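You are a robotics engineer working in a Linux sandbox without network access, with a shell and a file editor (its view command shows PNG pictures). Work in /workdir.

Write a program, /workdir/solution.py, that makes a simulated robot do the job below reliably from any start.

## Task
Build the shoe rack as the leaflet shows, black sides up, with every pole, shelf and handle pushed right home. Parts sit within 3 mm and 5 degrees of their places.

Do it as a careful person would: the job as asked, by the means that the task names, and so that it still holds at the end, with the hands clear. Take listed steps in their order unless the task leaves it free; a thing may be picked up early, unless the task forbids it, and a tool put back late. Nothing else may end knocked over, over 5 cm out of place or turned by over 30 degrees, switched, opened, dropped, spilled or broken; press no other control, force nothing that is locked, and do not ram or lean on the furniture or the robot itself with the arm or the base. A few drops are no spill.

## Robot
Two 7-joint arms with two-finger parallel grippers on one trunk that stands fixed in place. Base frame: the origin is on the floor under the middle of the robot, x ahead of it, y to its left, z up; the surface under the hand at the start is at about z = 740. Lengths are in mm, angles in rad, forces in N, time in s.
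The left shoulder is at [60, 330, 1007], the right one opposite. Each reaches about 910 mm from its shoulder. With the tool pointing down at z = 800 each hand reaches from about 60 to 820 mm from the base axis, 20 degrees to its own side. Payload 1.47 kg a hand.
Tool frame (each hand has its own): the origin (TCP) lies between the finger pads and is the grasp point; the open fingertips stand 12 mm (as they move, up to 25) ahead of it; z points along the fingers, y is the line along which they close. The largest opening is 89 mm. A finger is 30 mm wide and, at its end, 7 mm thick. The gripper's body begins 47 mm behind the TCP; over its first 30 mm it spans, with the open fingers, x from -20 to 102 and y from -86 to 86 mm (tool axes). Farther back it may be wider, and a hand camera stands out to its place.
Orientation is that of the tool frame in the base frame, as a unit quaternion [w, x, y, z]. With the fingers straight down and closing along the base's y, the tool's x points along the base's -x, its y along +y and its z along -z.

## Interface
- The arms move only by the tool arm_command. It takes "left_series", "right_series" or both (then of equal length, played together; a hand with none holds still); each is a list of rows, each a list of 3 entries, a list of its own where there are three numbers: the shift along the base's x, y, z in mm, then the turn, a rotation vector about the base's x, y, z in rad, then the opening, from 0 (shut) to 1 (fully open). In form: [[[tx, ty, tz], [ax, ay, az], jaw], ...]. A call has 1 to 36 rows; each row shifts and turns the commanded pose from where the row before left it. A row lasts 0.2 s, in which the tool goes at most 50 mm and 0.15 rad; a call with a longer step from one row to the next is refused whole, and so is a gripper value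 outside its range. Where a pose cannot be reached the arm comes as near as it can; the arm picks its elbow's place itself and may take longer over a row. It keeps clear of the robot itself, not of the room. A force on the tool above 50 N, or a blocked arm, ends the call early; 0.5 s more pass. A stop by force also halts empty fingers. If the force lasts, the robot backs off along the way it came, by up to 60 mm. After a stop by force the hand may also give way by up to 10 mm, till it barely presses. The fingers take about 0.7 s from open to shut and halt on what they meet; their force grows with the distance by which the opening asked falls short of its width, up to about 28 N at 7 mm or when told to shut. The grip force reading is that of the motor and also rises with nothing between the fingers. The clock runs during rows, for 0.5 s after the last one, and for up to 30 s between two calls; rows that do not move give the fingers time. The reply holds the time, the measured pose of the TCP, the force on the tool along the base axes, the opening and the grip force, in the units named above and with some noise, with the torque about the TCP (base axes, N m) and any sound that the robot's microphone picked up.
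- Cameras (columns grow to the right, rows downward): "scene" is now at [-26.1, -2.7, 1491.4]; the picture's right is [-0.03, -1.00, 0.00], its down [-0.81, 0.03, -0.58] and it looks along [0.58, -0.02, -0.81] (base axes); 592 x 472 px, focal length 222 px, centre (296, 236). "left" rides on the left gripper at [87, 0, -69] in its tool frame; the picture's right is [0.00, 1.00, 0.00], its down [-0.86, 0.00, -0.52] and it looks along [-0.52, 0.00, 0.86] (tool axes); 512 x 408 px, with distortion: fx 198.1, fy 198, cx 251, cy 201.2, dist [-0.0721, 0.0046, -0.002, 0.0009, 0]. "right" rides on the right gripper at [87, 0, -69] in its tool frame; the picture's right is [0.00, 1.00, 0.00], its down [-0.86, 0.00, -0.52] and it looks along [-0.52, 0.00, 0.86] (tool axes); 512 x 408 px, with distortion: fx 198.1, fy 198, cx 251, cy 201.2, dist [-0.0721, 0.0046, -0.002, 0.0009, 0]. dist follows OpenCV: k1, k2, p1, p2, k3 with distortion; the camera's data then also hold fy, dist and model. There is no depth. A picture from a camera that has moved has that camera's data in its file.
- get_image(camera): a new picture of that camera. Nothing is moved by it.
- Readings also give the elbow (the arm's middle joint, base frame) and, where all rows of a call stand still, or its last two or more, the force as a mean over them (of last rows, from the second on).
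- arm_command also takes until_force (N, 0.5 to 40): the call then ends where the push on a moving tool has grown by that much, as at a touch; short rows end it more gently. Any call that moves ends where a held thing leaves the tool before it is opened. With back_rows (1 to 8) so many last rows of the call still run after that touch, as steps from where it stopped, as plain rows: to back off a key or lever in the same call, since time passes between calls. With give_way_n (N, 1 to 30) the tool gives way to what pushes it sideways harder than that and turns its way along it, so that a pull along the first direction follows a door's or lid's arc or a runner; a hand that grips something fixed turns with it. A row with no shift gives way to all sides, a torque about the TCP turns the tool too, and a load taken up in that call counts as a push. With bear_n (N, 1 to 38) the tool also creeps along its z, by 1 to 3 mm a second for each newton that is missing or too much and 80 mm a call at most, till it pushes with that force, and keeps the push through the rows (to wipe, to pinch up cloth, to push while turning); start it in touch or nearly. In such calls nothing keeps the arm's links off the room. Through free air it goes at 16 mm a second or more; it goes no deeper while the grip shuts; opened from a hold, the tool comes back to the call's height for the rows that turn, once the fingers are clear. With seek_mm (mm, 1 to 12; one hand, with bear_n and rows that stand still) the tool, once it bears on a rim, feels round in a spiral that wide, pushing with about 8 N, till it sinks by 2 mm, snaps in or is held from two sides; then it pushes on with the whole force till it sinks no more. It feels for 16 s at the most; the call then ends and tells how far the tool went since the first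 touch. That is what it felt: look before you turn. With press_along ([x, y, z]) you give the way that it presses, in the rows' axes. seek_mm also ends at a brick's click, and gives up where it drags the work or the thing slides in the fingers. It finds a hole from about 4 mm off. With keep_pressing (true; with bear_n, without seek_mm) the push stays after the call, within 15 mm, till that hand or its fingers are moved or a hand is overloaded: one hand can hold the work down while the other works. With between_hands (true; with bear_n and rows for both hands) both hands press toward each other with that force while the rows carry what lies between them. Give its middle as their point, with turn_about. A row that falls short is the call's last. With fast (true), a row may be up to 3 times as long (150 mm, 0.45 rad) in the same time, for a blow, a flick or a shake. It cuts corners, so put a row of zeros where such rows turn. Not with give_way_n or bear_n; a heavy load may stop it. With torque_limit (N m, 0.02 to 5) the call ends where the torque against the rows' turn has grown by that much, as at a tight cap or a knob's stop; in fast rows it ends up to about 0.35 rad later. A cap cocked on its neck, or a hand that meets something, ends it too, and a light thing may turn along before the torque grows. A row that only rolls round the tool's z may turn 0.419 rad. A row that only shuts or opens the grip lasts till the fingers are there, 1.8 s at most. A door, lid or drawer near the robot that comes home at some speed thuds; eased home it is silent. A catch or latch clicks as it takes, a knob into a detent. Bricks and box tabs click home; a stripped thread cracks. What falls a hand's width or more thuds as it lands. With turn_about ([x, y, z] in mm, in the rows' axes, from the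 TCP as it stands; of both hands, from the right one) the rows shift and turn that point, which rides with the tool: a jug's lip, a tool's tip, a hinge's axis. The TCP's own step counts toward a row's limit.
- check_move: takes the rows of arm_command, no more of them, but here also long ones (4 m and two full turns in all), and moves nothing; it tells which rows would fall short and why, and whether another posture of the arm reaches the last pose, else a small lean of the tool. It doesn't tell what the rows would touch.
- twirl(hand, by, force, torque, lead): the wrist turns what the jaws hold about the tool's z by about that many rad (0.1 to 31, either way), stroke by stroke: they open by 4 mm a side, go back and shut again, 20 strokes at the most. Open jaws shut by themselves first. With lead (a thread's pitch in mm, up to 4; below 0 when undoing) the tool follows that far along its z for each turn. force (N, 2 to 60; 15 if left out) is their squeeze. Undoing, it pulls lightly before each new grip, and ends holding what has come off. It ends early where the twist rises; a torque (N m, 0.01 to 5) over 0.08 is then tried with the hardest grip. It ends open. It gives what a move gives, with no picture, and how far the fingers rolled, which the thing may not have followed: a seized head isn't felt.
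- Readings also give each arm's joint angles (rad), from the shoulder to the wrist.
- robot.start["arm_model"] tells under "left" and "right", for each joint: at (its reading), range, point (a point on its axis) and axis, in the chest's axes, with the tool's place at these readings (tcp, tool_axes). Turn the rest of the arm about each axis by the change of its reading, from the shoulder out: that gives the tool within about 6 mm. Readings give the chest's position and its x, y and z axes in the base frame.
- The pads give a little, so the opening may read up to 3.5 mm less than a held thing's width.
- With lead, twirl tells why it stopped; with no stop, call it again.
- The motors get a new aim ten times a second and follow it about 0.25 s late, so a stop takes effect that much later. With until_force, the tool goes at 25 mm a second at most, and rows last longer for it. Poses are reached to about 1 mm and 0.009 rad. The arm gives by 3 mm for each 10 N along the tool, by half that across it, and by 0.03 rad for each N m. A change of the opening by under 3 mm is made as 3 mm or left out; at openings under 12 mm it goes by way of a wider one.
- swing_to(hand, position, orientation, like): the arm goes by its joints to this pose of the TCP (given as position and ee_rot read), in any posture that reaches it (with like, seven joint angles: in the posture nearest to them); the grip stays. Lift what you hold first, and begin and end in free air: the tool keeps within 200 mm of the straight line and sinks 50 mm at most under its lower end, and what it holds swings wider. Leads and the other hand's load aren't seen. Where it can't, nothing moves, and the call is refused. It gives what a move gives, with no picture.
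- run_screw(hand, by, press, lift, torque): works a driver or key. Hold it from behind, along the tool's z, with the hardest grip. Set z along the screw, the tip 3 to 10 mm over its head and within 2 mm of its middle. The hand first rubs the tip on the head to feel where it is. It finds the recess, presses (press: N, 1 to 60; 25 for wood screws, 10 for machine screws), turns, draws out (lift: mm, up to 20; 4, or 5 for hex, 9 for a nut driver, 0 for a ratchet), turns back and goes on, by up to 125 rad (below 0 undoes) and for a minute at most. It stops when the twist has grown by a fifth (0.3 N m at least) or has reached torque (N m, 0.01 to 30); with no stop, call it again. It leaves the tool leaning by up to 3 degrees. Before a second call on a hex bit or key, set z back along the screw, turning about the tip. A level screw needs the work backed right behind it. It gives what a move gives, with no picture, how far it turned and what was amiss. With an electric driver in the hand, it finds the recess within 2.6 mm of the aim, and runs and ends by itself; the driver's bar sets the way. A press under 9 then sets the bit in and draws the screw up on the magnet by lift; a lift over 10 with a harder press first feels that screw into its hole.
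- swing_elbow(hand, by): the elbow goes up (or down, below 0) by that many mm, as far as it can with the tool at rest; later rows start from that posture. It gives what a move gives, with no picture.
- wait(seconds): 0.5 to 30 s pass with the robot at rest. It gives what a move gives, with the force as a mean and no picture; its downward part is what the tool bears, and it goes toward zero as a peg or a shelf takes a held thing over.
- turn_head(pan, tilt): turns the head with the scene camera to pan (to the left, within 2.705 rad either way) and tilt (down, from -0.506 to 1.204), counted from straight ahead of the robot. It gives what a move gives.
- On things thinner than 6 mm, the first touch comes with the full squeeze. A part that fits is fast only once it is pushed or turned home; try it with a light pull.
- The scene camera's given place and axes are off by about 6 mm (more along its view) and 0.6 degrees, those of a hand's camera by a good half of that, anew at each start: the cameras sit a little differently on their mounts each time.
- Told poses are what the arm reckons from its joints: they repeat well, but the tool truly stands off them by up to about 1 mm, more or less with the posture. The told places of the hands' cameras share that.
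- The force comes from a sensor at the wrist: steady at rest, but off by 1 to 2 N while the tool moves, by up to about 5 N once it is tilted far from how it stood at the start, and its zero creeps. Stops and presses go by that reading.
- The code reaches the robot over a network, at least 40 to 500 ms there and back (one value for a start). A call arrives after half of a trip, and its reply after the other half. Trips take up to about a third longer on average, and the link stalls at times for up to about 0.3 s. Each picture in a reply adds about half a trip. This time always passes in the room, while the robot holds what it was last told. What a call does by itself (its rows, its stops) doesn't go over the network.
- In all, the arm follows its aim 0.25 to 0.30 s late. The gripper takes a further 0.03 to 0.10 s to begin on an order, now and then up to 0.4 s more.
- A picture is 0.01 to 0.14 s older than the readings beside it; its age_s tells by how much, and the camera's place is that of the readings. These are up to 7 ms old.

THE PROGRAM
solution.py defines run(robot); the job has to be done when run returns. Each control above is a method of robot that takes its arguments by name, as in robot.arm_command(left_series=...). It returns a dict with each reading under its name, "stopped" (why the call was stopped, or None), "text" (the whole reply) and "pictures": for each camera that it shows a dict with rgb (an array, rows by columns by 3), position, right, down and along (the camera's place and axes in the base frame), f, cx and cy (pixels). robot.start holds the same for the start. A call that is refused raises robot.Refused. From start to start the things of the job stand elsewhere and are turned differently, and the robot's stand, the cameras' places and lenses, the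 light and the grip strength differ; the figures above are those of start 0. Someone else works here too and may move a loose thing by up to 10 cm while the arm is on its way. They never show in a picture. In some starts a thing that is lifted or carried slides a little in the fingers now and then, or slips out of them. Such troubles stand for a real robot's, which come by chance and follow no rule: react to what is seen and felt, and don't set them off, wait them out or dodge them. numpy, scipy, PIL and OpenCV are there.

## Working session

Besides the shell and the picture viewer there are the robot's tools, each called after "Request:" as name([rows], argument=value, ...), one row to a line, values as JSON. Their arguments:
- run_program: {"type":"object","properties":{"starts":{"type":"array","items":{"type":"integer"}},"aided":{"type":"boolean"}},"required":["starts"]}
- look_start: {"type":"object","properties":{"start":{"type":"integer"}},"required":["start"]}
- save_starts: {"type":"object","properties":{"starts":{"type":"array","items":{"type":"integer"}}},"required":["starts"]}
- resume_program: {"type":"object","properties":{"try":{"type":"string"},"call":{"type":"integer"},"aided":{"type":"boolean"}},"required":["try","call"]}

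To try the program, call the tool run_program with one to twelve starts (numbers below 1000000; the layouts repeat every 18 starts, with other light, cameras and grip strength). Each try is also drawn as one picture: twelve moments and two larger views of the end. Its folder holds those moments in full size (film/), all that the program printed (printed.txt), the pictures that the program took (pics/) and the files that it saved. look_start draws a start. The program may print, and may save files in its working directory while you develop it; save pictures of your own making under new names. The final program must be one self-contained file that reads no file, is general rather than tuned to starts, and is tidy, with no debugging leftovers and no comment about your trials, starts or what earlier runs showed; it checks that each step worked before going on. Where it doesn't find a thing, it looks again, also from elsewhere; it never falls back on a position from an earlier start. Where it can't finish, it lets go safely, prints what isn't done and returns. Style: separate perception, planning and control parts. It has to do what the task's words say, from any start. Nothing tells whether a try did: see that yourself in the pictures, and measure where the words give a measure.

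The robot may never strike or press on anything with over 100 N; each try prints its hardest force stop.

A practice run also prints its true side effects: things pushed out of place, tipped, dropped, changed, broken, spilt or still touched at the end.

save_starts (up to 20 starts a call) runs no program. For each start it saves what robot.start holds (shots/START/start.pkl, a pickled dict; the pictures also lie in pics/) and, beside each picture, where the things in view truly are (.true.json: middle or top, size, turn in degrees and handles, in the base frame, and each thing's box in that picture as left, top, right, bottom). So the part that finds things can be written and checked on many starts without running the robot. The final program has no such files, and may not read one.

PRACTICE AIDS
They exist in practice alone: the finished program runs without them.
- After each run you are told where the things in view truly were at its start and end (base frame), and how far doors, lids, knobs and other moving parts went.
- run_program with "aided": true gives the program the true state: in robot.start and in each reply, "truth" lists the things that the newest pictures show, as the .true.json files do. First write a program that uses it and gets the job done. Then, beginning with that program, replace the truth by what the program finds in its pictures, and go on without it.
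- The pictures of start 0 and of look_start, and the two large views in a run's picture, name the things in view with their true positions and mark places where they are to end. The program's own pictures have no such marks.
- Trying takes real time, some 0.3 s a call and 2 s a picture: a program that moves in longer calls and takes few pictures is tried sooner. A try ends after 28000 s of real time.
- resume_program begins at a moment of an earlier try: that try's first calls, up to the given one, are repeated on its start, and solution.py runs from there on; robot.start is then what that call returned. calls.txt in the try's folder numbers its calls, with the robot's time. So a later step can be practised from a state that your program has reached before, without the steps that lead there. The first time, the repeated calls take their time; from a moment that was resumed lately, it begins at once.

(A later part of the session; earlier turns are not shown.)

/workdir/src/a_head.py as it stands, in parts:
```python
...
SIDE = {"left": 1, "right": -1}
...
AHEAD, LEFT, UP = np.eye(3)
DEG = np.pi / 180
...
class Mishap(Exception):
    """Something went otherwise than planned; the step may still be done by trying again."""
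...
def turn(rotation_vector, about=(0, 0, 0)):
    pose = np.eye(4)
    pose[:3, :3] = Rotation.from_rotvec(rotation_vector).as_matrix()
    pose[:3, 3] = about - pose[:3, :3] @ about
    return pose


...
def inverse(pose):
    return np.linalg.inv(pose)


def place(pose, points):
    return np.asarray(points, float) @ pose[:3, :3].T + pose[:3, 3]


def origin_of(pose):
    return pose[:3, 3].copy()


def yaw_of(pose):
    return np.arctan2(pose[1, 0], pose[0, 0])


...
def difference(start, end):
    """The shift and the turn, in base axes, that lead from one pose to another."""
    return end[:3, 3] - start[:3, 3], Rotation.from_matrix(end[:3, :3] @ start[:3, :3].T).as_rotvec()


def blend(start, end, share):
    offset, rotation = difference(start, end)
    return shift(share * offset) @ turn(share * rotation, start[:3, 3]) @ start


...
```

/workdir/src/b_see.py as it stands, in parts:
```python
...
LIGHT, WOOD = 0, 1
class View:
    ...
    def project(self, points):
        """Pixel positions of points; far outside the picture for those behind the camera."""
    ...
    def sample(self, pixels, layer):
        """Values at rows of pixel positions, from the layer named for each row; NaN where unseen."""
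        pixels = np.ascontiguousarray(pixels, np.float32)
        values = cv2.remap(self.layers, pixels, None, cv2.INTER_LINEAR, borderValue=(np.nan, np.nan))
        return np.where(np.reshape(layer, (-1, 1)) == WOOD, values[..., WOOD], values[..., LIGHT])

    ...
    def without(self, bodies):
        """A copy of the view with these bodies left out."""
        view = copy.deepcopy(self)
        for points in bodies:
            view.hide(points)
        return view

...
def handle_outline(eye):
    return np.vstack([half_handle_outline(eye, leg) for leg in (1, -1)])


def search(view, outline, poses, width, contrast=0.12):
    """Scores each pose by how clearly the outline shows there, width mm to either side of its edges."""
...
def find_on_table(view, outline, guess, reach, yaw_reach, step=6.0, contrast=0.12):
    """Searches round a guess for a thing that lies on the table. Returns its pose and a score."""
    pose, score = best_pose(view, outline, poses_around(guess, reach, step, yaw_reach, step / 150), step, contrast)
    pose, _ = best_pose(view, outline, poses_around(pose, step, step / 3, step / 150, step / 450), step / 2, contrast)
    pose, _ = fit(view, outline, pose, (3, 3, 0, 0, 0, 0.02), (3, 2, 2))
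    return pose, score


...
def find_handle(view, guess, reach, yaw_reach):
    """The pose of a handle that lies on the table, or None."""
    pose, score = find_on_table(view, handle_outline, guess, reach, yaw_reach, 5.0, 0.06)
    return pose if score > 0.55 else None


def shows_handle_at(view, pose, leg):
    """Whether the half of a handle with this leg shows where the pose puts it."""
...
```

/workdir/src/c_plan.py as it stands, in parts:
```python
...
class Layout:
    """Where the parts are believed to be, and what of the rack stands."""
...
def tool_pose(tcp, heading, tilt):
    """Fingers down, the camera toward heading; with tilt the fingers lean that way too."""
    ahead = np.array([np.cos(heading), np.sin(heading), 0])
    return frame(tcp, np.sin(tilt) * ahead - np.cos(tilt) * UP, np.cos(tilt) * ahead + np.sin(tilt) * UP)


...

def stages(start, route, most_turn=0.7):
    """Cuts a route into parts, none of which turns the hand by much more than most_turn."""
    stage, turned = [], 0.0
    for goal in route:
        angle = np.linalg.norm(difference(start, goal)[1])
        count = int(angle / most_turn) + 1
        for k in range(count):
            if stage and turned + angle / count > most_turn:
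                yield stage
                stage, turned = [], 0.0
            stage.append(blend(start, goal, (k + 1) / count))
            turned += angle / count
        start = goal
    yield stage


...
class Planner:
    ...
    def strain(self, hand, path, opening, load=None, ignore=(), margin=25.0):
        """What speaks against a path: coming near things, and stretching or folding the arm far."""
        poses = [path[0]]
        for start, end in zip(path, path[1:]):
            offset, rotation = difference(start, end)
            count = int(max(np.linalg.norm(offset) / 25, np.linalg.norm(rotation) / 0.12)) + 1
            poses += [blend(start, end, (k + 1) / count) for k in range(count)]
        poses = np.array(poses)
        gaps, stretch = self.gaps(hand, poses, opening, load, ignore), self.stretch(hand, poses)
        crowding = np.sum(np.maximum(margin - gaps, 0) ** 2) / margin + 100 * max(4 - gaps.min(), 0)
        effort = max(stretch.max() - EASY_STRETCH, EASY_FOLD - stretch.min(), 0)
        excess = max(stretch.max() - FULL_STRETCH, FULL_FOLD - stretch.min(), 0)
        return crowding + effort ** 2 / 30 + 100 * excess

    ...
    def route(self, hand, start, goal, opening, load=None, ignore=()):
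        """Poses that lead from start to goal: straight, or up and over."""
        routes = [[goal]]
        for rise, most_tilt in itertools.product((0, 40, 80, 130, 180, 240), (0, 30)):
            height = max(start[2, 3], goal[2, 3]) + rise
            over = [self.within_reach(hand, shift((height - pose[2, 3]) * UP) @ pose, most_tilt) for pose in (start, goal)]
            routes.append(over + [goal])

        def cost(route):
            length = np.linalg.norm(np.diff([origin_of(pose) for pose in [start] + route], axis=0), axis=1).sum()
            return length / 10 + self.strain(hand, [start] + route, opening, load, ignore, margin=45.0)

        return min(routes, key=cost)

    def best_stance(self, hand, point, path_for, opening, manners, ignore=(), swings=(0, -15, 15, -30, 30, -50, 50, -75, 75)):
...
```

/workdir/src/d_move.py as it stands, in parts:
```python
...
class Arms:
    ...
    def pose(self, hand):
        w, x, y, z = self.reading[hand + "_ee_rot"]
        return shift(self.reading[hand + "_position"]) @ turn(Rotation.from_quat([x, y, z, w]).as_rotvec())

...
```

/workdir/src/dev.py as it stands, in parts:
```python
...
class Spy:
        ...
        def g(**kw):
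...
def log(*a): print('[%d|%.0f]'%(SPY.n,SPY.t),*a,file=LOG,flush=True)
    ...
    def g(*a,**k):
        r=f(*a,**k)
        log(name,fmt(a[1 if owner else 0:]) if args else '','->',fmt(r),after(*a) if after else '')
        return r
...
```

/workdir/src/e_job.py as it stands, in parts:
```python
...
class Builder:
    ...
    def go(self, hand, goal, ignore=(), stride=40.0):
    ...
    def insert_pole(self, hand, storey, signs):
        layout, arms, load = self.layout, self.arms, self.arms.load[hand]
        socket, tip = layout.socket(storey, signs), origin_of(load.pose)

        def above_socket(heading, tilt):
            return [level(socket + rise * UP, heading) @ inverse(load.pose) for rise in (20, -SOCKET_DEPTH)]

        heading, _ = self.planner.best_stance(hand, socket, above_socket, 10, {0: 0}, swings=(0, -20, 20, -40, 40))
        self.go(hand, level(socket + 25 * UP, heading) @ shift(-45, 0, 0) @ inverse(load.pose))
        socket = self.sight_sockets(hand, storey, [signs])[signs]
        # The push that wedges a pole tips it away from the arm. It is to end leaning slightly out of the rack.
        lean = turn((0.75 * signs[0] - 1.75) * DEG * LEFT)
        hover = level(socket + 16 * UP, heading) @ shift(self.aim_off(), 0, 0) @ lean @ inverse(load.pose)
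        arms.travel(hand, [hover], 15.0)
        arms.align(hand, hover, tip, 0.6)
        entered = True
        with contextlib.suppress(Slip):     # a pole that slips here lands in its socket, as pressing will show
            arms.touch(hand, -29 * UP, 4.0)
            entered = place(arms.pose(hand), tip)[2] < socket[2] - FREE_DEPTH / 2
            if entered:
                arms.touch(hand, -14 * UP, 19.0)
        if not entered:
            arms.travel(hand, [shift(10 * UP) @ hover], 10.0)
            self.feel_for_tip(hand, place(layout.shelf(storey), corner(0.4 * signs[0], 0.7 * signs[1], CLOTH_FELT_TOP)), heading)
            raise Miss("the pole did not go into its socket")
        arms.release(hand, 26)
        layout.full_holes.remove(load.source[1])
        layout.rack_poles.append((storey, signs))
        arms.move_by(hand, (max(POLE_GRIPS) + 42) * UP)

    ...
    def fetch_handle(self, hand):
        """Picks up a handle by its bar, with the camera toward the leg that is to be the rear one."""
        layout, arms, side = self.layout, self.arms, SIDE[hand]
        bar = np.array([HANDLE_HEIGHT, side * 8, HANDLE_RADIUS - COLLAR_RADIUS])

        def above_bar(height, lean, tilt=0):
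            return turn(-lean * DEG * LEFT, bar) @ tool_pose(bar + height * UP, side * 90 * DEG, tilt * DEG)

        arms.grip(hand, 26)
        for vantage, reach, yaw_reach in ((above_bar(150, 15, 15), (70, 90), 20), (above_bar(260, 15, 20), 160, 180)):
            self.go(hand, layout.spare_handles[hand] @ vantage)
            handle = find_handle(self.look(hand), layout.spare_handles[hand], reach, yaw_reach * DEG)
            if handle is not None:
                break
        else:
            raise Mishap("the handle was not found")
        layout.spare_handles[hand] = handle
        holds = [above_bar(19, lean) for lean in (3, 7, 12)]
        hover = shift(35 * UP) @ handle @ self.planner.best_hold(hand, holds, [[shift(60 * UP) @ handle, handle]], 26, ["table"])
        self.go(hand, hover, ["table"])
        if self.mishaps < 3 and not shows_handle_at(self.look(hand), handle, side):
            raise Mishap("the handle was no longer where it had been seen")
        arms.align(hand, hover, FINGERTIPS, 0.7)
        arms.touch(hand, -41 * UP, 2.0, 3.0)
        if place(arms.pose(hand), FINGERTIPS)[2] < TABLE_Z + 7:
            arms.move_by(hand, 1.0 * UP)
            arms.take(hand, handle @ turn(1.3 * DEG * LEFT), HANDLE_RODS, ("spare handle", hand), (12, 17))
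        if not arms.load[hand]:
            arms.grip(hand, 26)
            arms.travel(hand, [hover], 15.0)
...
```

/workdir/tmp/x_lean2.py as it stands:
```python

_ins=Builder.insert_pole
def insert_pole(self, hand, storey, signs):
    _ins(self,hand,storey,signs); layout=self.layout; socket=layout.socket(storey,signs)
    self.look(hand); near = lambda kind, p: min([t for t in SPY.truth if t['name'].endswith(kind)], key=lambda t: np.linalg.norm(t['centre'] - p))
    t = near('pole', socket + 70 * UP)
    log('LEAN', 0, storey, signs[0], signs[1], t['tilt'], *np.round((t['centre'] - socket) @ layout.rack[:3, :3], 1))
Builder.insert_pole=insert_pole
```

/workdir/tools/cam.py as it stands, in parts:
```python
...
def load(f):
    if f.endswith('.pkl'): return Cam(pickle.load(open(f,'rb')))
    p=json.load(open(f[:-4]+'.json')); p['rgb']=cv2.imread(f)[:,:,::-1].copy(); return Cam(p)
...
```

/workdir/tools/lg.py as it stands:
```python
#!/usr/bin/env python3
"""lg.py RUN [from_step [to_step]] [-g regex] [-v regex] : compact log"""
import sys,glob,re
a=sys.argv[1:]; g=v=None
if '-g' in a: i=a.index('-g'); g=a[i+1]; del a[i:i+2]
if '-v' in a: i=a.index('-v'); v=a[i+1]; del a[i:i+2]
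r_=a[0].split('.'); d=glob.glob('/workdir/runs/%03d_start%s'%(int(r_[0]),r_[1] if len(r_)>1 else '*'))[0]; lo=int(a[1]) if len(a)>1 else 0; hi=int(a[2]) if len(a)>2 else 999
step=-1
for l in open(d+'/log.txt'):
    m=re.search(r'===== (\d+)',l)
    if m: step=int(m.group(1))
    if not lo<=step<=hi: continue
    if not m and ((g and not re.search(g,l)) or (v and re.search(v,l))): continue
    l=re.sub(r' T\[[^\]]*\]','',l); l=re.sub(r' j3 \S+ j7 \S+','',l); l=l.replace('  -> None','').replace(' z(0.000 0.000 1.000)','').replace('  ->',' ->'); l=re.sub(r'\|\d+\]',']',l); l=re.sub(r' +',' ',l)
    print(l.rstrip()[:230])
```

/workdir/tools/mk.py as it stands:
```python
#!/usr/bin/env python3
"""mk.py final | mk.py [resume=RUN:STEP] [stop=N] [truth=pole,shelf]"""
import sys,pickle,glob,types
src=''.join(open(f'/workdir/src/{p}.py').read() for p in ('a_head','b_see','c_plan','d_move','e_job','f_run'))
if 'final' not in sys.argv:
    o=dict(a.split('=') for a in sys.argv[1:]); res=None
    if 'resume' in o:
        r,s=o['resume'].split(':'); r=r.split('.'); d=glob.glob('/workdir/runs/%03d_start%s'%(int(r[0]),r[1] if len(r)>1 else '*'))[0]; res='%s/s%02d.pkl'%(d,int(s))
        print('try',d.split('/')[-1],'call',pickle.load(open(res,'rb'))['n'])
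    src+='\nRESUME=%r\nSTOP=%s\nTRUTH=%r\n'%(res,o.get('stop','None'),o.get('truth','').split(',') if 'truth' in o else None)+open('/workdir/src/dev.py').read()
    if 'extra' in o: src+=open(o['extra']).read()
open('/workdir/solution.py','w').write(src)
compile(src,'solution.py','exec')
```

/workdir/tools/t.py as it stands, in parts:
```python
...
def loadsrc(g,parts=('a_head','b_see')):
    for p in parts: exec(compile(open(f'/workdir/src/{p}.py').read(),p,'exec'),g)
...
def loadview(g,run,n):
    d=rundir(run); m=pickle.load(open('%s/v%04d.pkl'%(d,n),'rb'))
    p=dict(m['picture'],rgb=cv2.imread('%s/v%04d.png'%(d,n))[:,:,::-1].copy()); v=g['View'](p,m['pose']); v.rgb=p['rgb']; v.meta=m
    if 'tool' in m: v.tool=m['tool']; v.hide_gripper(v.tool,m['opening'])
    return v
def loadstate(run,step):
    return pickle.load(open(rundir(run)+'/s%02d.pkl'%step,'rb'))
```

```bash
cd /workdir; cat tools/t.py; python3 - <<'E'
import sys; sys.path.insert(0,'tools')
from t import *
import cv2
ims=[cv2.resize(cv2.imread('runs/069_start124/v%04d.png'%n),None,fx=1.5,fy=1.5) for n in (688,690)]
cv2.imwrite('tmp/m.png',np.hstack(ims))
E
```

```text
import sys,pickle,glob,time,json
import numpy as np, cv2
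from scipy.spatial.transform import Rotation
def loadsrc(g,parts=('a_head','b_see')):
    for p in parts: exec(compile(open(f'/workdir/src/{p}.py').read(),p,'exec'),g)
def draw(view,rgb,items,scale=3,crop=None,inv=np.linalg.inv):
    im=cv2.resize(rgb[:,:,::-1],None,fx=scale,fy=scale,interpolation=cv2.INTER_CUBIC)
    m=cv2.resize(np.isnan(view.layers[...,0]).astype(np.uint8),None,fx=scale,fy=scale,interpolation=cv2.INTER_NEAREST)
    cs,_=cv2.findContours(m,cv2.RETR_LIST,cv2.CHAIN_APPROX_NONE); cv2.drawContours(im,cs,-1,(255,128,0),1)
    for k,(outline,pose) in enumerate(items):
        T=inv(pose); rows=outline(T[:3,:3]@view.eye+T[:3,3])
        uv=(view.project(rows[:,:3]@pose[:3,:3].T+pose[:3,3])+0.5)*scale-0.5
        for u,v in uv:
            if abs(u)<9999 and abs(v)<9999: cv2.circle(im,(int(u*16),int(v*16)),16,[(0,0,255),(0,255,0),(0,255,255),(255,0,255)][k%4],-1,cv2.LINE_AA,4)
    if crop: im=im[crop[1]*scale:crop[3]*scale,crop[0]*scale:crop[2]*scale]
    return im
def montage(ims,out,width=1800):
    H=max(i.shape[0] for i in ims); W=max(i.shape[1] for i in ims)
    ims=[cv2.copyMakeBorder(i,0,H-i.shape[0],0,W-i.shape[1],0) for i in ims]
    nc=max(1,min(len(ims),width//W))
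    while len(ims)%nc: ims.append(ims[0]*0)
    cv2.imwrite(out,np.vstack([np.hstack(ims[i:i+nc]) for i in range(0,len(ims),nc)]))
def rundir(run):
    r=str(run).split('.'); return glob.glob('/workdir/runs/%03d_start%s'%(int(r[0]),r[1] if len(r)>1 else '*'))[0]
def loadview(g,run,n):
    d=rundir(run); m=pickle.load(open('%s/v%04d.pkl'%(d,n),'rb'))
    p=dict(m['picture'],rgb=cv2.imread('%s/v%04d.png'%(d,n))[:,:,::-1].copy()); v=g['View'](p,m['pose']); v.rgb=p['rgb']; v.meta=m
    if 'tool' in m: v.tool=m['tool']; v.hide_gripper(v.tool,m['opening'])
    return v
def loadstate(run,step):
    return pickle.load(open(rundir(run)+'/s%02d.pkl'%step,'rb'))
```

View /workdir/tmp/m.png

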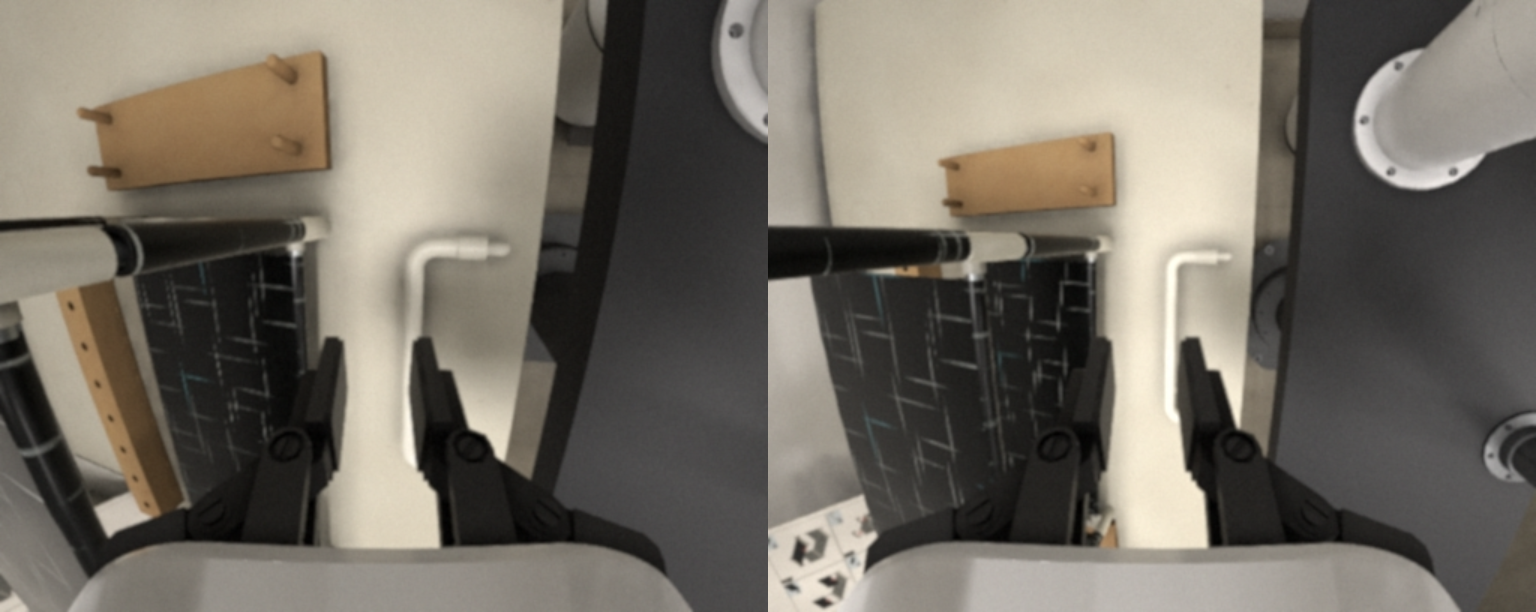

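```bash
cd /workdir; cat > /tmp/lean2.py <<'E'
import glob,re,numpy as np,sys,collections
D=collections.defaultdict(list)
for d in sorted(glob.glob('/workdir/runs/%03d_*'%int(sys.argv[1]))):
    T=[]; g=None
    for l in open(d+'/log.txt'):
        if '=====' in l: T=[]
        m=re.search(r'touch +-> (\w+) \w+ at <(\S+) (\S+) (\S+) y(\S+) z\((\S+) (\S+) (\S+)\)>',l)
        if m: T.append(list(map(float,m.groups()[1:])))
        m=re.search(r'best_stance +-> \((\S+), \((\S+), (\d+)',l)
        if m: g=[float(x) for x in m.groups()]
        if 'LEAN' in l:
            v=list(map(float,l.split('LEAN')[1].split())); h=np.radians(T[0][3]); u=np.array([np.cos(h),np.sin(h)])
            D[(v[1],v[2],v[3])].append('%d/%d:%.1f:%+.0f'%(np.degrees(g[0]),round(np.degrees(g[1])),(np.array(T[-1][:2])-T[0][:2])@u,v[4]*np.sign(v[5])))
for k in sorted(D): print(k,' '.join(D[k]))
E
python3 /tmp/lean2.py 69
python3 - <<'E'
import glob,re,collections
G=collections.defaultdict(list)
for d in sorted(glob.glob('/workdir/runs/06[0-9]_*')):
    try: L=open(d+'/log.txt').read().split('\n')
    except: continue
    st=None
    for l in L:
        m=re.search(r'===== (\d+)',l)
        if m: st=int(m[1])
        m=re.search(r'route .* gap (\S+) stretch',l)
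        if m and float(m[1])<0: G[st].append((float(m[1]),d[-12:]))
for k in sorted(G): print(k,len(G[k]),sorted(G[k])[:12])
E
```

```text
(0.0, -1.0, -1.0) 71/15:4.1:-1 75/15:3.8:+1 73/15:3.9:+0 75/15:4.0:-1 63/15:4.1:+1 70/15:3.7:-1 56/15:4.4:-1 68/15:3.7:-1 76/15:3.5:-1 72/15:3.7:-2 77/15:3.6:-1 73/15:3.9:-1
(0.0, -1.0, 1.0) -58/20:3.8:-1 -56/15:3.0:-2 -58/15:3.5:-1 -76/15:3.8:-1 -49/35:3.0:-2 -61/20:3.7:-1 -75/15:4.1:-0 -63/20:4.5:-0 -75/15:4.3:-2 -59/15:4.1:-1 -77/15:4.2:+1 -57/15:3.6:-1
(0.0, 1.0, -1.0) 67/15:3.7:+3 71/15:3.9:+4 69/15:3.9:+4 71/15:4.6:+4 -20/15:3.5:+1 66/15:4.2:+4 72/15:4.1:+4 64/15:4.3:+4 73/15:3.3:+3 68/15:4.2:+4 73/15:3.8:+3 69/15:3.0:+3
(0.0, 1.0, 1.0) -55/15:3.7:+1 -72/15:3.8:+0 -74/15:3.8:+0 -73/15:3.2:+0 -46/25:2.9:-1 -57/15:4.3:-1 -71/15:3.3:-0 -60/15:3.5:+0 -71/15:3.3:+0 -76/15:4.2:+0 -73/15:4.0:+1 -73/15:3.4:+1
(1.0, -1.0, -1.0) 63/15:0.9:-4 67/15:0.6:-4 65/15:0.0:-4 67/15:1.1:-5 -9/15:2.1:-2 87/15:0.2:-6 3/5:0.7:-1 9/0:0.6:-2 49/10:1.0:-5 44/5:1.0:-4 19/0:1.2:-2 65/15:0.6:-5
(1.0, -1.0, 1.0) -22/5:1.4:-1 -68/15:1.3:-2 -70/15:0.6:-2 -49/10:1.1:-2 -28/10:1.0:-2 -74/15:0.4:-1 -17/5:0.8:-2 -11/5:1.3:-2 -67/15:1.0:-2 -72/15:1.5:-1 -18/0:0.4:-1 -69/15:1.6:+0
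(1.0, 1.0, -1.0) 9/15:1.8:+0 13/15:1.0:+0 11/15:0.2:+0 13/10:0.9:+0 1/15:0.9:+1 7/15:0.8:+1 0/5:0.5:+1 5/0:0.7:+1 15/0:0.1:+0 9/0:0.7:+0 15/0:0.5:+1 11/15:0.2:+1
(1.0, 1.0, 1.0) -18/5:0.8:-2 -14/15:0.3:-3 -16/15:0.8:-3 -14/0:0.7:-3 -10/5:0.3:-3 -20/10:1.4:-3 -13/5:0.3:-4 -8/5:0.3:-4 -13/10:0.6:-4 -18/10:0.4:-3 -14/0:0.3:-4 -15/15:0.8:-3
8 1 [(-3.0, '/066_start84')]
15 5 [(-29.0, '/066_start85'), (-27.0, '/066_start85'), (-26.0, '/066_start85'), (-25.0, '/066_start85'), (-24.0, '/066_start85')]
17 2 [(-15.0, '069_start124'), (-13.0, '069_start124')]
18 14 [(-61.0, '069_start124'), (-59.0, '069_start124'), (-54.0, '069_start124'), (-47.0, '069_start124'), (-43.0, '069_start124'), (-12.0, '/064_start98'), (-11.0, '069_start132'), (-8.0, '064_start116'), (-7.0, '064_start114'), (-6.0, '064_start115'), (-6.0, '064_start115'), (-6.0, '069_start126')]
```

```bash
cd /workdir; python3 - <<'E'
p='src/e_job.py'; s=open(p).read()
def rep(a,b):
    global s
    assert s.count(a)==1,(s.count(a),a); s=s.replace(a,b)
rep('''        # The push that wedges a pole tips it away from the arm. It is to end leaning slightly out of the rack.
        lean = turn((0.75 * signs[0] - 1.75) * DEG * LEFT)
''','''        # Under the push that wedges a pole, the arm gives forward, the more so when it is low.
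        # An upper pole is to lean slightly outward: one that leans inward can tip the rack when it is pressed.
        lean = turn((signs[0] - 0.5 if storey else -2) * DEG * LEFT)
''')
open(p,'w').write(s)
E
cat > tmp/hset.py <<'E'
import sys,os,re; sys.path.insert(0,'/workdir/tools')
from t import *
def handlecases(pattern='0[56][0-9]_*'):
    C=[]
    for d in sorted(glob.glob('/workdir/runs/'+pattern)):
        if not os.path.exists(d+'/log.txt'): continue
        run='%d.%s'%(int(d.split('/')[-1][:3]),d.split('start')[1]); v=st=None; k=0
        for l in open(d+'/log.txt'):
            if m:=re.search(r'===== (\d+)',l): st=int(m[1]); k=0
            if m:=re.search(r'\] view (\d+) ',l): v=int(m[1])
            if 'find_handle' in l and os.path.exists(d+'/s%02d.pkl'%st): C.append((run,st,v,k,'None' not in l)); k+=1
    return C
E
cat > tmp/h1.py <<'E'
import sys; sys.path.insert(0,'/workdir/tmp')
from hset import *
from multiprocessing import Pool
G={}; loadsrc(G,('a_head','b_see','c_plan')); exec(os.environ.get('CFG',''),G); globals().update({k:v for k,v in G.items() if not k.startswith('__')})
np.set_printoptions(precision=1,suppress=True,linewidth=200)
C=handlecases()
def job(c):
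    run,st,n,k,ok=c; v=loadview(G,run,n); hand=v.meta['name']; L=Layout(); L.__dict__.update(loadstate(run,st)['layout'])
    g=L.spare_handles[hand]
    p,s=find_on_table(v,handle_outline,g,(70,90),20*DEG,5.0,0.06)
    half=functools.partial(half_handle_outline,leg=SIDE[hand])
    rows=handle_outline(place(inverse(p),v.eye)); vis=np.isfinite(v.sample(v.project(place(p,rows[:,:3]))[:,None],LIGHT)).mean()
    return (s,vis,search(v,half,np.array([p]),5.0,0.06)[0],c,place(inverse(L.rack),origin_of(p))[:2]*(1,SIDE[hand]),(yaw_of(p)-yaw_of(L.rack))/DEG)
if __name__=='__main__':
    with Pool(2) as Q: R=Q.map(job,[c for c in C if c[3]==0])
    R.sort(key=lambda r:r[0]); print(len(R))
    for r in R[:14]+R[-2:]: print('%.2f vis %.2f half %.2f'%r[:3],*r[3:])
    a=np.array([[*r[4],r[5]] for r in R if r[0]>0.45]); print(a.min(0),np.percentile(a,[5,50,95],axis=0),a.max(0))
E
OMP_NUM_THREADS=1 python3 tmp/h1.py
```

```text
74
0.45 vis 0.57 half 0.84 ('69.124', 18, 688, 0, False) [-235.1   91. ] 2.678854261456893
0.60 vis 0.63 half 1.00 ('53.79', 17, 612, 0, True) [-243.8  127.7] 1.873599490941368
0.60 vis 0.63 half 0.97 ('64.76', 18, 771, 0, True) [-229.5  105.7] 4.307353396110983
0.61 vis 0.73 half 0.84 ('69.126', 18, 687, 0, True) [-198.3   79.1] 1.589011807277146
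0.62 vis 0.64 half 1.00 ('64.112', 18, 686, 0, True) [-231.7  107.8] 4.623888260605289
0.62 vis 0.65 half 0.99 ('64.110', 18, 689, 0, True) [-236.2  112.7] -6.747191290407718
0.63 vis 0.66 half 1.00 ('64.113', 18, 715, 0, True) [-232.7  119.6] 4.524741336525983
0.63 vis 0.73 half 1.00 ('69.131', 18, 689, 0, True) [-232.4  115.6] 3.365493478864713
0.63 vis 0.73 half 0.97 ('69.130', 18, 692, 0, True) [-229.1  108.7] 3.8379132743833986
0.63 vis 0.68 half 1.00 ('53.77', 18, 665, 0, True) [-233.6  113.8] 2.8615830368263975
0.64 vis 0.73 half 1.00 ('50.61', 17, 642, 0, True) [-238.5  132.7] 1.947505934165594
0.66 vis 0.73 half 1.00 ('69.121', 18, 684, 0, True) [-218.4  105.7] 7.791553909639384
0.67 vis 0.73 half 1.00 ('64.115', 17, 567, 0, True) [-242.8  133.5] 1.7330866470126047
0.67 vis 0.68 half 0.92 ('69.122', 17, 587, 0, True) [-248.6   83.3] 7.560140902726216
0.85 vis 0.84 half 1.00 ('53.80', 17, 575, 0, True) [-218.3  126.5] 2.233032893855038
0.86 vis 1.00 half 1.00 ('69.124', 18, 710, 0, False) [-233.8   92.1] 2.4898656071403726
[-256.6   74.4   -7.2] [[-242.3   84.    -6.4]
 [-217.6  134.7    1.6]
 [-197.3  180.4    8. ]] [-191.6  193.9   12.8]
```

```bash
cd /workdir; cat > tmp/h2.py <<'E'
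import sys; sys.path.insert(0,'/workdir/tmp')
from hset import *
from multiprocessing import Pool
G={}; loadsrc(G,('a_head','b_see','c_plan')); exec(os.environ.get('CFG',''),G); globals().update({k:v for k,v in G.items() if not k.startswith('__')})
np.set_printoptions(precision=1,suppress=True,linewidth=200)
C=handlecases()
def vis(v,p):
    rows=handle_outline(place(inverse(p),v.eye)); return np.isfinite(v.sample(v.project(place(p,rows[:,:3]))[:,None],LIGHT)).mean()
def job(c):
    run,st,n,k,ok=c; v=loadview(G,run,n); hand=v.meta['name']; L=Layout(); L.__dict__.update(loadstate(run,st)['layout'])
    g=L.spare_handles[hand]; out=[]
    rack=[place(L.rack,np.array(list(itertools.product((-1,1),(-1,1),(0,1))))*(116,216,390))]
    B=[place(L.rack,np.array(list(itertools.product((-114,114),(y,y+54),(z,z+60))))) for y in range(-216,216,54) for z in range(0,330,60)]
    B=[b for b in B if ((b-v.eye)@v.pose[:3,2]>10).all()]
    vm=v.without(B)
    p,s=find_on_table(vm,handle_outline,g,(70,90),20*DEG,5.0,0.06); out+=[s,vis(vm,p)]
    hb=[place(p,list(itertools.product(xs,ys,(-8,8)))) for xs,ys in (((44,62),(-110,110)),((-18,60),(92,112)),((-18,60),(-112,-92)))]
    for w in (v,vm):
        w=w.without(hb); q,s=find_on_table(w,handle_outline,g,(70,90) if k==0 else 160,20*DEG if k==0 else np.pi,5.0,0.06); out+=[s,vis(w,q)]
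    return (out,c)
if __name__=='__main__':
    with Pool(2) as Q: R=Q.map(job,C)
    f=lambda r,i:r[0][i]/max(r[0][i+1],0.6)
    for i,rev in ((0,0),(2,1),(4,1)):
        R.sort(key=lambda r:f(r,i),reverse=rev); print(i)
        for r in R[:6]: print('%.2f'%f(r,i),np.round(r[0],2).tolist(),r[1])
E
OMP_NUM_THREADS=1 python3 tmp/h2.py
```

```text
0
0.75 [0.45, 0.57, 0.39, 0.79, 0.39, 0.79] ('69.124', 18, 688, 0, False)
0.84 [0.61, 0.73, 0.26, 0.97, 0.26, 0.97] ('69.126', 18, 687, 0, True)
0.85 [0.71, 0.84, 0.32, 0.93, 0.32, 0.93] ('69.121', 17, 597, 0, True)
0.86 [0.86, 1.0, 0.38, 0.93, 0.38, 0.93] ('69.124', 18, 710, 0, False)
0.87 [0.63, 0.73, 0.35, 0.73, 0.35, 0.73] ('69.131', 18, 689, 0, True)
0.87 [0.63, 0.73, 0.41, 0.73, 0.41, 0.73] ('69.130', 18, 692, 0, True)
2
0.62 [0.73, 0.75, 0.4, 0.65, 0.4, 0.65] ('64.116', 17, 575, 0, True)
0.61 [0.85, 0.81, 0.42, 0.68, 0.33, 0.55] ('69.126', 17, 592, 0, True)
0.61 [0.74, 0.75, 0.43, 0.7, 0.43, 0.7] ('53.83', 17, 597, 0, True)
0.60 [0.66, 0.73, 0.43, 0.71, 0.4, 0.71] ('69.121', 18, 684, 0, True)
0.58 [0.78, 0.79, 0.42, 0.73, 0.42, 0.73] ('53.78', 17, 585, 0, True)
0.58 [0.8, 0.8, 0.35, 0.57, 0.35, 0.57] ('53.83', 18, 695, 0, True)
4
0.62 [0.73, 0.75, 0.4, 0.65, 0.4, 0.65] ('64.116', 17, 575, 0, True)
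0.61 [0.74, 0.75, 0.43, 0.7, 0.43, 0.7] ('53.83', 17, 597, 0, True)
0.58 [0.78, 0.79, 0.42, 0.73, 0.42, 0.73] ('53.78', 17, 585, 0, True)
0.58 [0.8, 0.8, 0.35, 0.57, 0.35, 0.57] ('53.83', 18, 695, 0, True)
0.58 [0.8, 0.79, 0.4, 0.68, 0.4, 0.68] ('64.108', 17, 585, 0, True)
0.57 [0.66, 0.73, 0.43, 0.71, 0.4, 0.71] ('69.121', 18, 684, 0, True)
```

```bash
cd /workdir; python3 - <<'E'
def rep(a,b):
    global s
    assert s.count(a)==1,(s.count(a),a); s=s.replace(a,b)
p='src/e_job.py'; s=open(p).read()
rep('''        def above_bar(height, lean, tilt=0):
            return turn(-lean * DEG * LEFT, bar) @ tool_pose(bar + height * UP, side * 90 * DEG, tilt * DEG)
''','''        def above_bar(height, lean):
            return turn(-lean * DEG * LEFT, bar) @ tool_pose(bar + height * UP, side * 90 * DEG, 0)
''')
rep("((above_bar(150, 15, 15), (70, 90), 20), (above_bar(260, 15, 20), 160, 180))","((above_bar(180, 15), (70, 90), 20), (above_bar(290, 15), 160, 180))")
rep('''        layout.spare_handles[hand] = handle
        holds''','''        holds''')
rep('''        self.go(hand, hover, ["table"])
''','''        self.go(hand, hover, ["table"])
        layout.spare_handles[hand] = handle
''')
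open(p,'w').write(s)
p='src/b_see.py'; s=open(p).read()
rep("    return pose if score > 0.55 else None\n\n\ndef shows_handle_at","    return pose if score > 0.6 else None\n\n\ndef shows_handle_at")
open(p,'w').write(s)
p='src/c_plan.py'; s=open(p).read()
rep('''        poses = [path[0]]
        for start, end in zip(path, path[1:]):
            offset, rotation = difference(start, end)
            count = int(max(np.linalg.norm(offset) / 25, np.linalg.norm(rotation) / 0.12)) + 1
            poses += [blend(start, end, (k + 1) / count) for k in range(count)]
        poses = np.array(poses)
''','''        poses = poses_along(path)
''')
rep('''def stages(start''','''def poses_along(path):
    poses = [path[0]]
    for start, end in zip(path, path[1:]):
        offset, rotation = difference(start, end)
        count = int(max(np.linalg.norm(offset) / 25, np.linalg.norm(rotation) / 0.12)) + 1
        poses += [blend(start, end, (k + 1) / count) for k in range(count)]
    return np.array(poses)


def stages(start''')
rep('''        return min(routes, key=cost)
''','''        best = min(routes, key=cost)
        gaps = self.gaps(hand, poses_along([start] + best), opening, load, ignore)
        if gaps.min() < min(gaps[0], 0) - 22:
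            raise Mishap(f"the {hand} arm has no clear way")
        return best
''')
open(p,'w').write(s)
E
python3 tools/lg.py 69.125 15 15 -g 'EXC|track_rack|HELD|>>|route|find_|touch|grip' | cut -c1-170;  python3 tools/lg.py 69.131 15 15 -g 'EXC|track_rack|HELD|>>|route|find_' | cut -c1-170; python3 tools/lg.py 69.125 -g 'track_rack' | grep track | tr '\n' ' '
```

```text
[471] ===== 15 left panel on shelf 2
[471] route [(300, -559, 1180)] gap 50 stretch 535
[474] grip -> 40.000 left at <300.0 318.6 1179.1 y-2.64 z(0.002 0.004 -1.000)> F[-0.3 1. -0.4] o40.0 sw-2
[474] route [(553, 204, 962)] gap 65 stretch 451
[476] find_panel -> <572.3 202.2 872.0 y-3.68>
[477] grip -> 24.100 left at <553.5 204.1 961.1 y-3.48 z(0.258 -0.014 -0.966)> F[-0.2 0.8 -0.6] o24.1 sw-0
[477] route [(572, 202, 907)] gap 45 stretch 411
[481] grip -> 1.700 left at <572.3 201.9 875.4 y-3.48 z(0.259 -0.014 -0.966)> F[-0.3 1. 1.4] o1.7 sw2
[482] route [(527, 128, 1240)] gap 34 stretch 590
[483] >> heard: thud
[483] >> stopped in row 7 (left hand): the held thing left the tool; the commanded pose is now the measured one
[483] EXC Slip('the part slipped out of the left hand')
[483] ===== 15 left panel on shelf 2
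[484] grip -> 40.000 left at <526.9 128.2 1239.4 y0.79 z(0.262 0.006 -0.965)> F[-0.3 1.3 -0.6] o40.0 sw1
[484] route [(553, 204, 962)] gap 65 stretch 589
[486] find_panel
[487] grip -> 80.100 left at <552.2 204.6 961.5 y-3.83 z(0.257 -0.015 -0.966)> F[-0.4 0.9 -0.7] o80.1 sw-1
[487] route [(508, 29, 1164)] gap 39 stretch 506
[489] route [(503, 150, 1164)] gap 66 stretch 506
[491] route [(500, 268, 1164)] gap 70 stretch 463
[493] route [(370, 270, 1164)] gap 142 stretch 442
[495] route [(376, 155, 1164)] gap 79 stretch 396
[497] route [(383, 34, 1164)] gap 49 stretch 437
[499] find_fallen_panel -> <526.2 125.8 861.4 y-7.62 z(0.000 0.002 1.000)>
[500] grip -> 23.500 left at <382.2 35.2 1163.3 y-42.40 z(0.311 -0.284 -0.907)> F[-0.7 0.6 0. ] o23.5 sw-13
[500] route [(383, 34, 1164), (480, 155, 1164), (480, 155, 890)] gap 31 stretch 494
[505] grip -> 1.700 left at <477.8 138.8 862.7 y-5.26 z(0.018 -0.507 -0.861)> F[-0.4 0.4 0.1] o1.7 sw0
[506] route [(477, 128, 1240)] gap 18 stretch 600
[508] HELD panel truth-belief [-0.4 -1.2 -0.6] tilt 2 yaw -90.0
[508] find_on_table -> (<533.2 -167.1 911.0 y-4.21>, 0.829)
[508] find_shelf_outline -> (<534.0 -157.9 911.0 y-4.21>, 0.810)
[508] find_rack_end -> (<533.9 -158.0 911.0 y-4.22>, 0.997)
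[508] track_rack -> 38.857
[510] touch -> True left at <498.9 48.5 1086.4 y-4.24 z(0.086 -0.007 -0.996)> F[-0.6 0.8 -0.5] o1.7 sw2
[511] grip -> 24.100 left at <498.9 48.5 1086.5 y-4.24 z(0.086 -0.007 -0.996)> F[-0.5 1.1 -0.5] o24.1 sw2
[473] ===== 15 left panel on shelf 2
[473] route [(300, -458, 1180)] gap 49 stretch 515
[475] route [(549, 300, 962)] gap 56 stretch 457
[477] find_panel
[477] route [(539, 301, 1002)] gap 56 stretch 393
[479] find_panel
[479] route [(475, 283, 994)] gap 59 stretch 381
[481] find_on_table -> (<565.2 271.8 740.0 y-6.57>, 0.759)
[481] find_stand -> <565.2 271.8 740.0 y-6.57>
[481] EXC Mishap('the panel was not on its stand')
[481] ===== 15 left panel on shelf 2
[482] route [(548, 299, 962)] gap 56 stretch 393
[484] find_panel -> <566.5 297.3 872.0 y-6.90>
[485] route [(566, 297, 907)] gap 38 stretch 433
[492] route [(481, 230, 1239)] gap 33 stretch 580
[494] HELD panel truth-belief [ 1.4 -0. 0.7] tilt 0 yaw -89.0
[494] find_on_table -> (<486.4 -39.6 911.0 y0.78>, 0.904)
[494] find_shelf_outline -> (<486.2 -22.2 911.0 y0.77>, 0.806)
[494] find_rack_end -> (<486.1 -22.0 911.0 y0.73>, 0.981)
[494] track_rack -> 3.903
[197] track_rack -> 1.809 [217] track_rack -> 2.800 [230] track_rack -> 2.217 [249] track_rack -> 4.977 [463] track_rack -> 0.653 [508] track_rack -> 38.857 [519] track_rack -> 1.429 [536] track_rack -> 1.449 [621] track_rack -> 3.633 [718] track_rack -> 0.308 
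```

```bash
cd /workdir; python3 - <<'E'
import pickle,glob
for f in sorted(glob.glob('runs/069_start125/v0*.pkl')):
    n=int(f[-8:-4])
    if 460<n<512:
        m=pickle.load(open(f,'rb')); print(n,[(t['name'][-5:],[int(c) for c in t['centre']],t['yaw'],t['tilt']) for t in m['truth'] if t['name'].endswith('shelf') and t['centre'][2]>900 or t['name'].endswith('panel') and t['centre'][1]>60 and t['centre'][2]<840])
E
python3 tools/lg.py 69.125 15 15 | sed -n 44,64p | cut -c1-200
```

```text
463 [('shelf', [531, -121, 935], -90.0, 0), ('panel', [572, 203, 812], -94.0, 0)]
476 [('shelf', [531, -121, 935], -90.0, 0), ('panel', [572, 203, 812], -94.0, 0)]
486 [('shelf', [531, -121, 935], -90.0, 0), ('panel', [525, 127, 800], -98.0, 0)]
489 [('shelf', [531, -121, 935], -90.0, 0), ('panel', [525, 127, 800], -98.0, 0)]
491 [('shelf', [531, -121, 935], -90.0, 0), ('panel', [525, 127, 800], -98.0, 0)]
493 [('shelf', [531, -121, 935], -90.0, 0), ('panel', [525, 127, 800], -98.0, 0)]
495 [('shelf', [531, -121, 935], -90.0, 0), ('panel', [525, 127, 800], -98.0, 0)]
497 [('shelf', [531, -121, 935], -90.0, 0), ('panel', [525, 127, 800], -98.0, 0)]
499 [('shelf', [531, -121, 935], -90.0, 0), ('panel', [525, 127, 800], -98.0, 0)]
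508 [('shelf', [533, -158, 935], -94.0, 0)]
[495] route [(376, 155, 1164)] gap 79 stretch 396
[496] travel left at <375.1 155.7 1163.1 y-28.80 z(0.369 -0.204 -0.907)> F[-0.8 1.3 -0.5] o80.1 sw-13
[497] view 497 left
[497] best_stance -> (-0.742, 0.436)
[497] route [(383, 34, 1164)] gap 49 stretch 437
[498] travel left at <382.1 35.0 1163.0 y-42.38 z(0.312 -0.282 -0.907)> F[-0.7 0.6 -0.4] o80.1 sw-13
[499] view 499 left
[499] find_fallen_panel -> <526.2 125.8 861.4 y-7.62 z(0.000 0.002 1.000)>
[499] best_hold -> <-50.0 6.5 1.3 y2.50 z(0.087 -0.498 -0.863)>
[500] grip -> 23.500 left at <382.2 35.2 1163.3 y-42.40 z(0.311 -0.284 -0.907)> F[-0.7 0.6 0. ] o23.5 sw-13
[500] route [(383, 34, 1164), (480, 155, 1164), (480, 155, 890)] gap 31 stretch 494
[501] travel left at <430.5 95.5 1163.6 y-21.83 z(0.148 -0.380 -0.913)> F[-0.6 0.4 0.1] o23.5 sw-4
[502] travel left at <478.7 156.0 889.9 y-5.26 z(0.018 -0.507 -0.861)> F[-0.8 0.5 0.3] o23.5 sw-0
[504] align left at <477.8 138.7 862.9 y-5.26 z(0.018 -0.507 -0.861)> F[-0.5 0.6 0.5] o23.5 sw0
[505] grip -> 1.700 left at <477.8 138.8 862.7 y-5.26 z(0.018 -0.507 -0.861)> F[-0.4 0.4 0.1] o1.7 sw0
[506] route [(477, 128, 1240)] gap 18 stretch 600
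[507] travel left at <476.8 128.4 1238.7 y0.57 z(0.084 0.002 -0.996)> F[-0.4 0.6 -0.8] o1.7 sw1
[508] view 508 left
[508] HELD panel truth-belief [-0.4 -1.2 -0.6] tilt 2 yaw -90.0
[508] find_on_table -> (<533.2 -167.1 911.0 y-4.21>, 0.829)
[508] find_shelf_outline -> (<534.0 -157.9 911.0 y-4.21>, 0.810)
```

```bash
cd /workdir; python3 tools/mk.py extra=tmp/x_lean2.py
```

```text
(no output)
```

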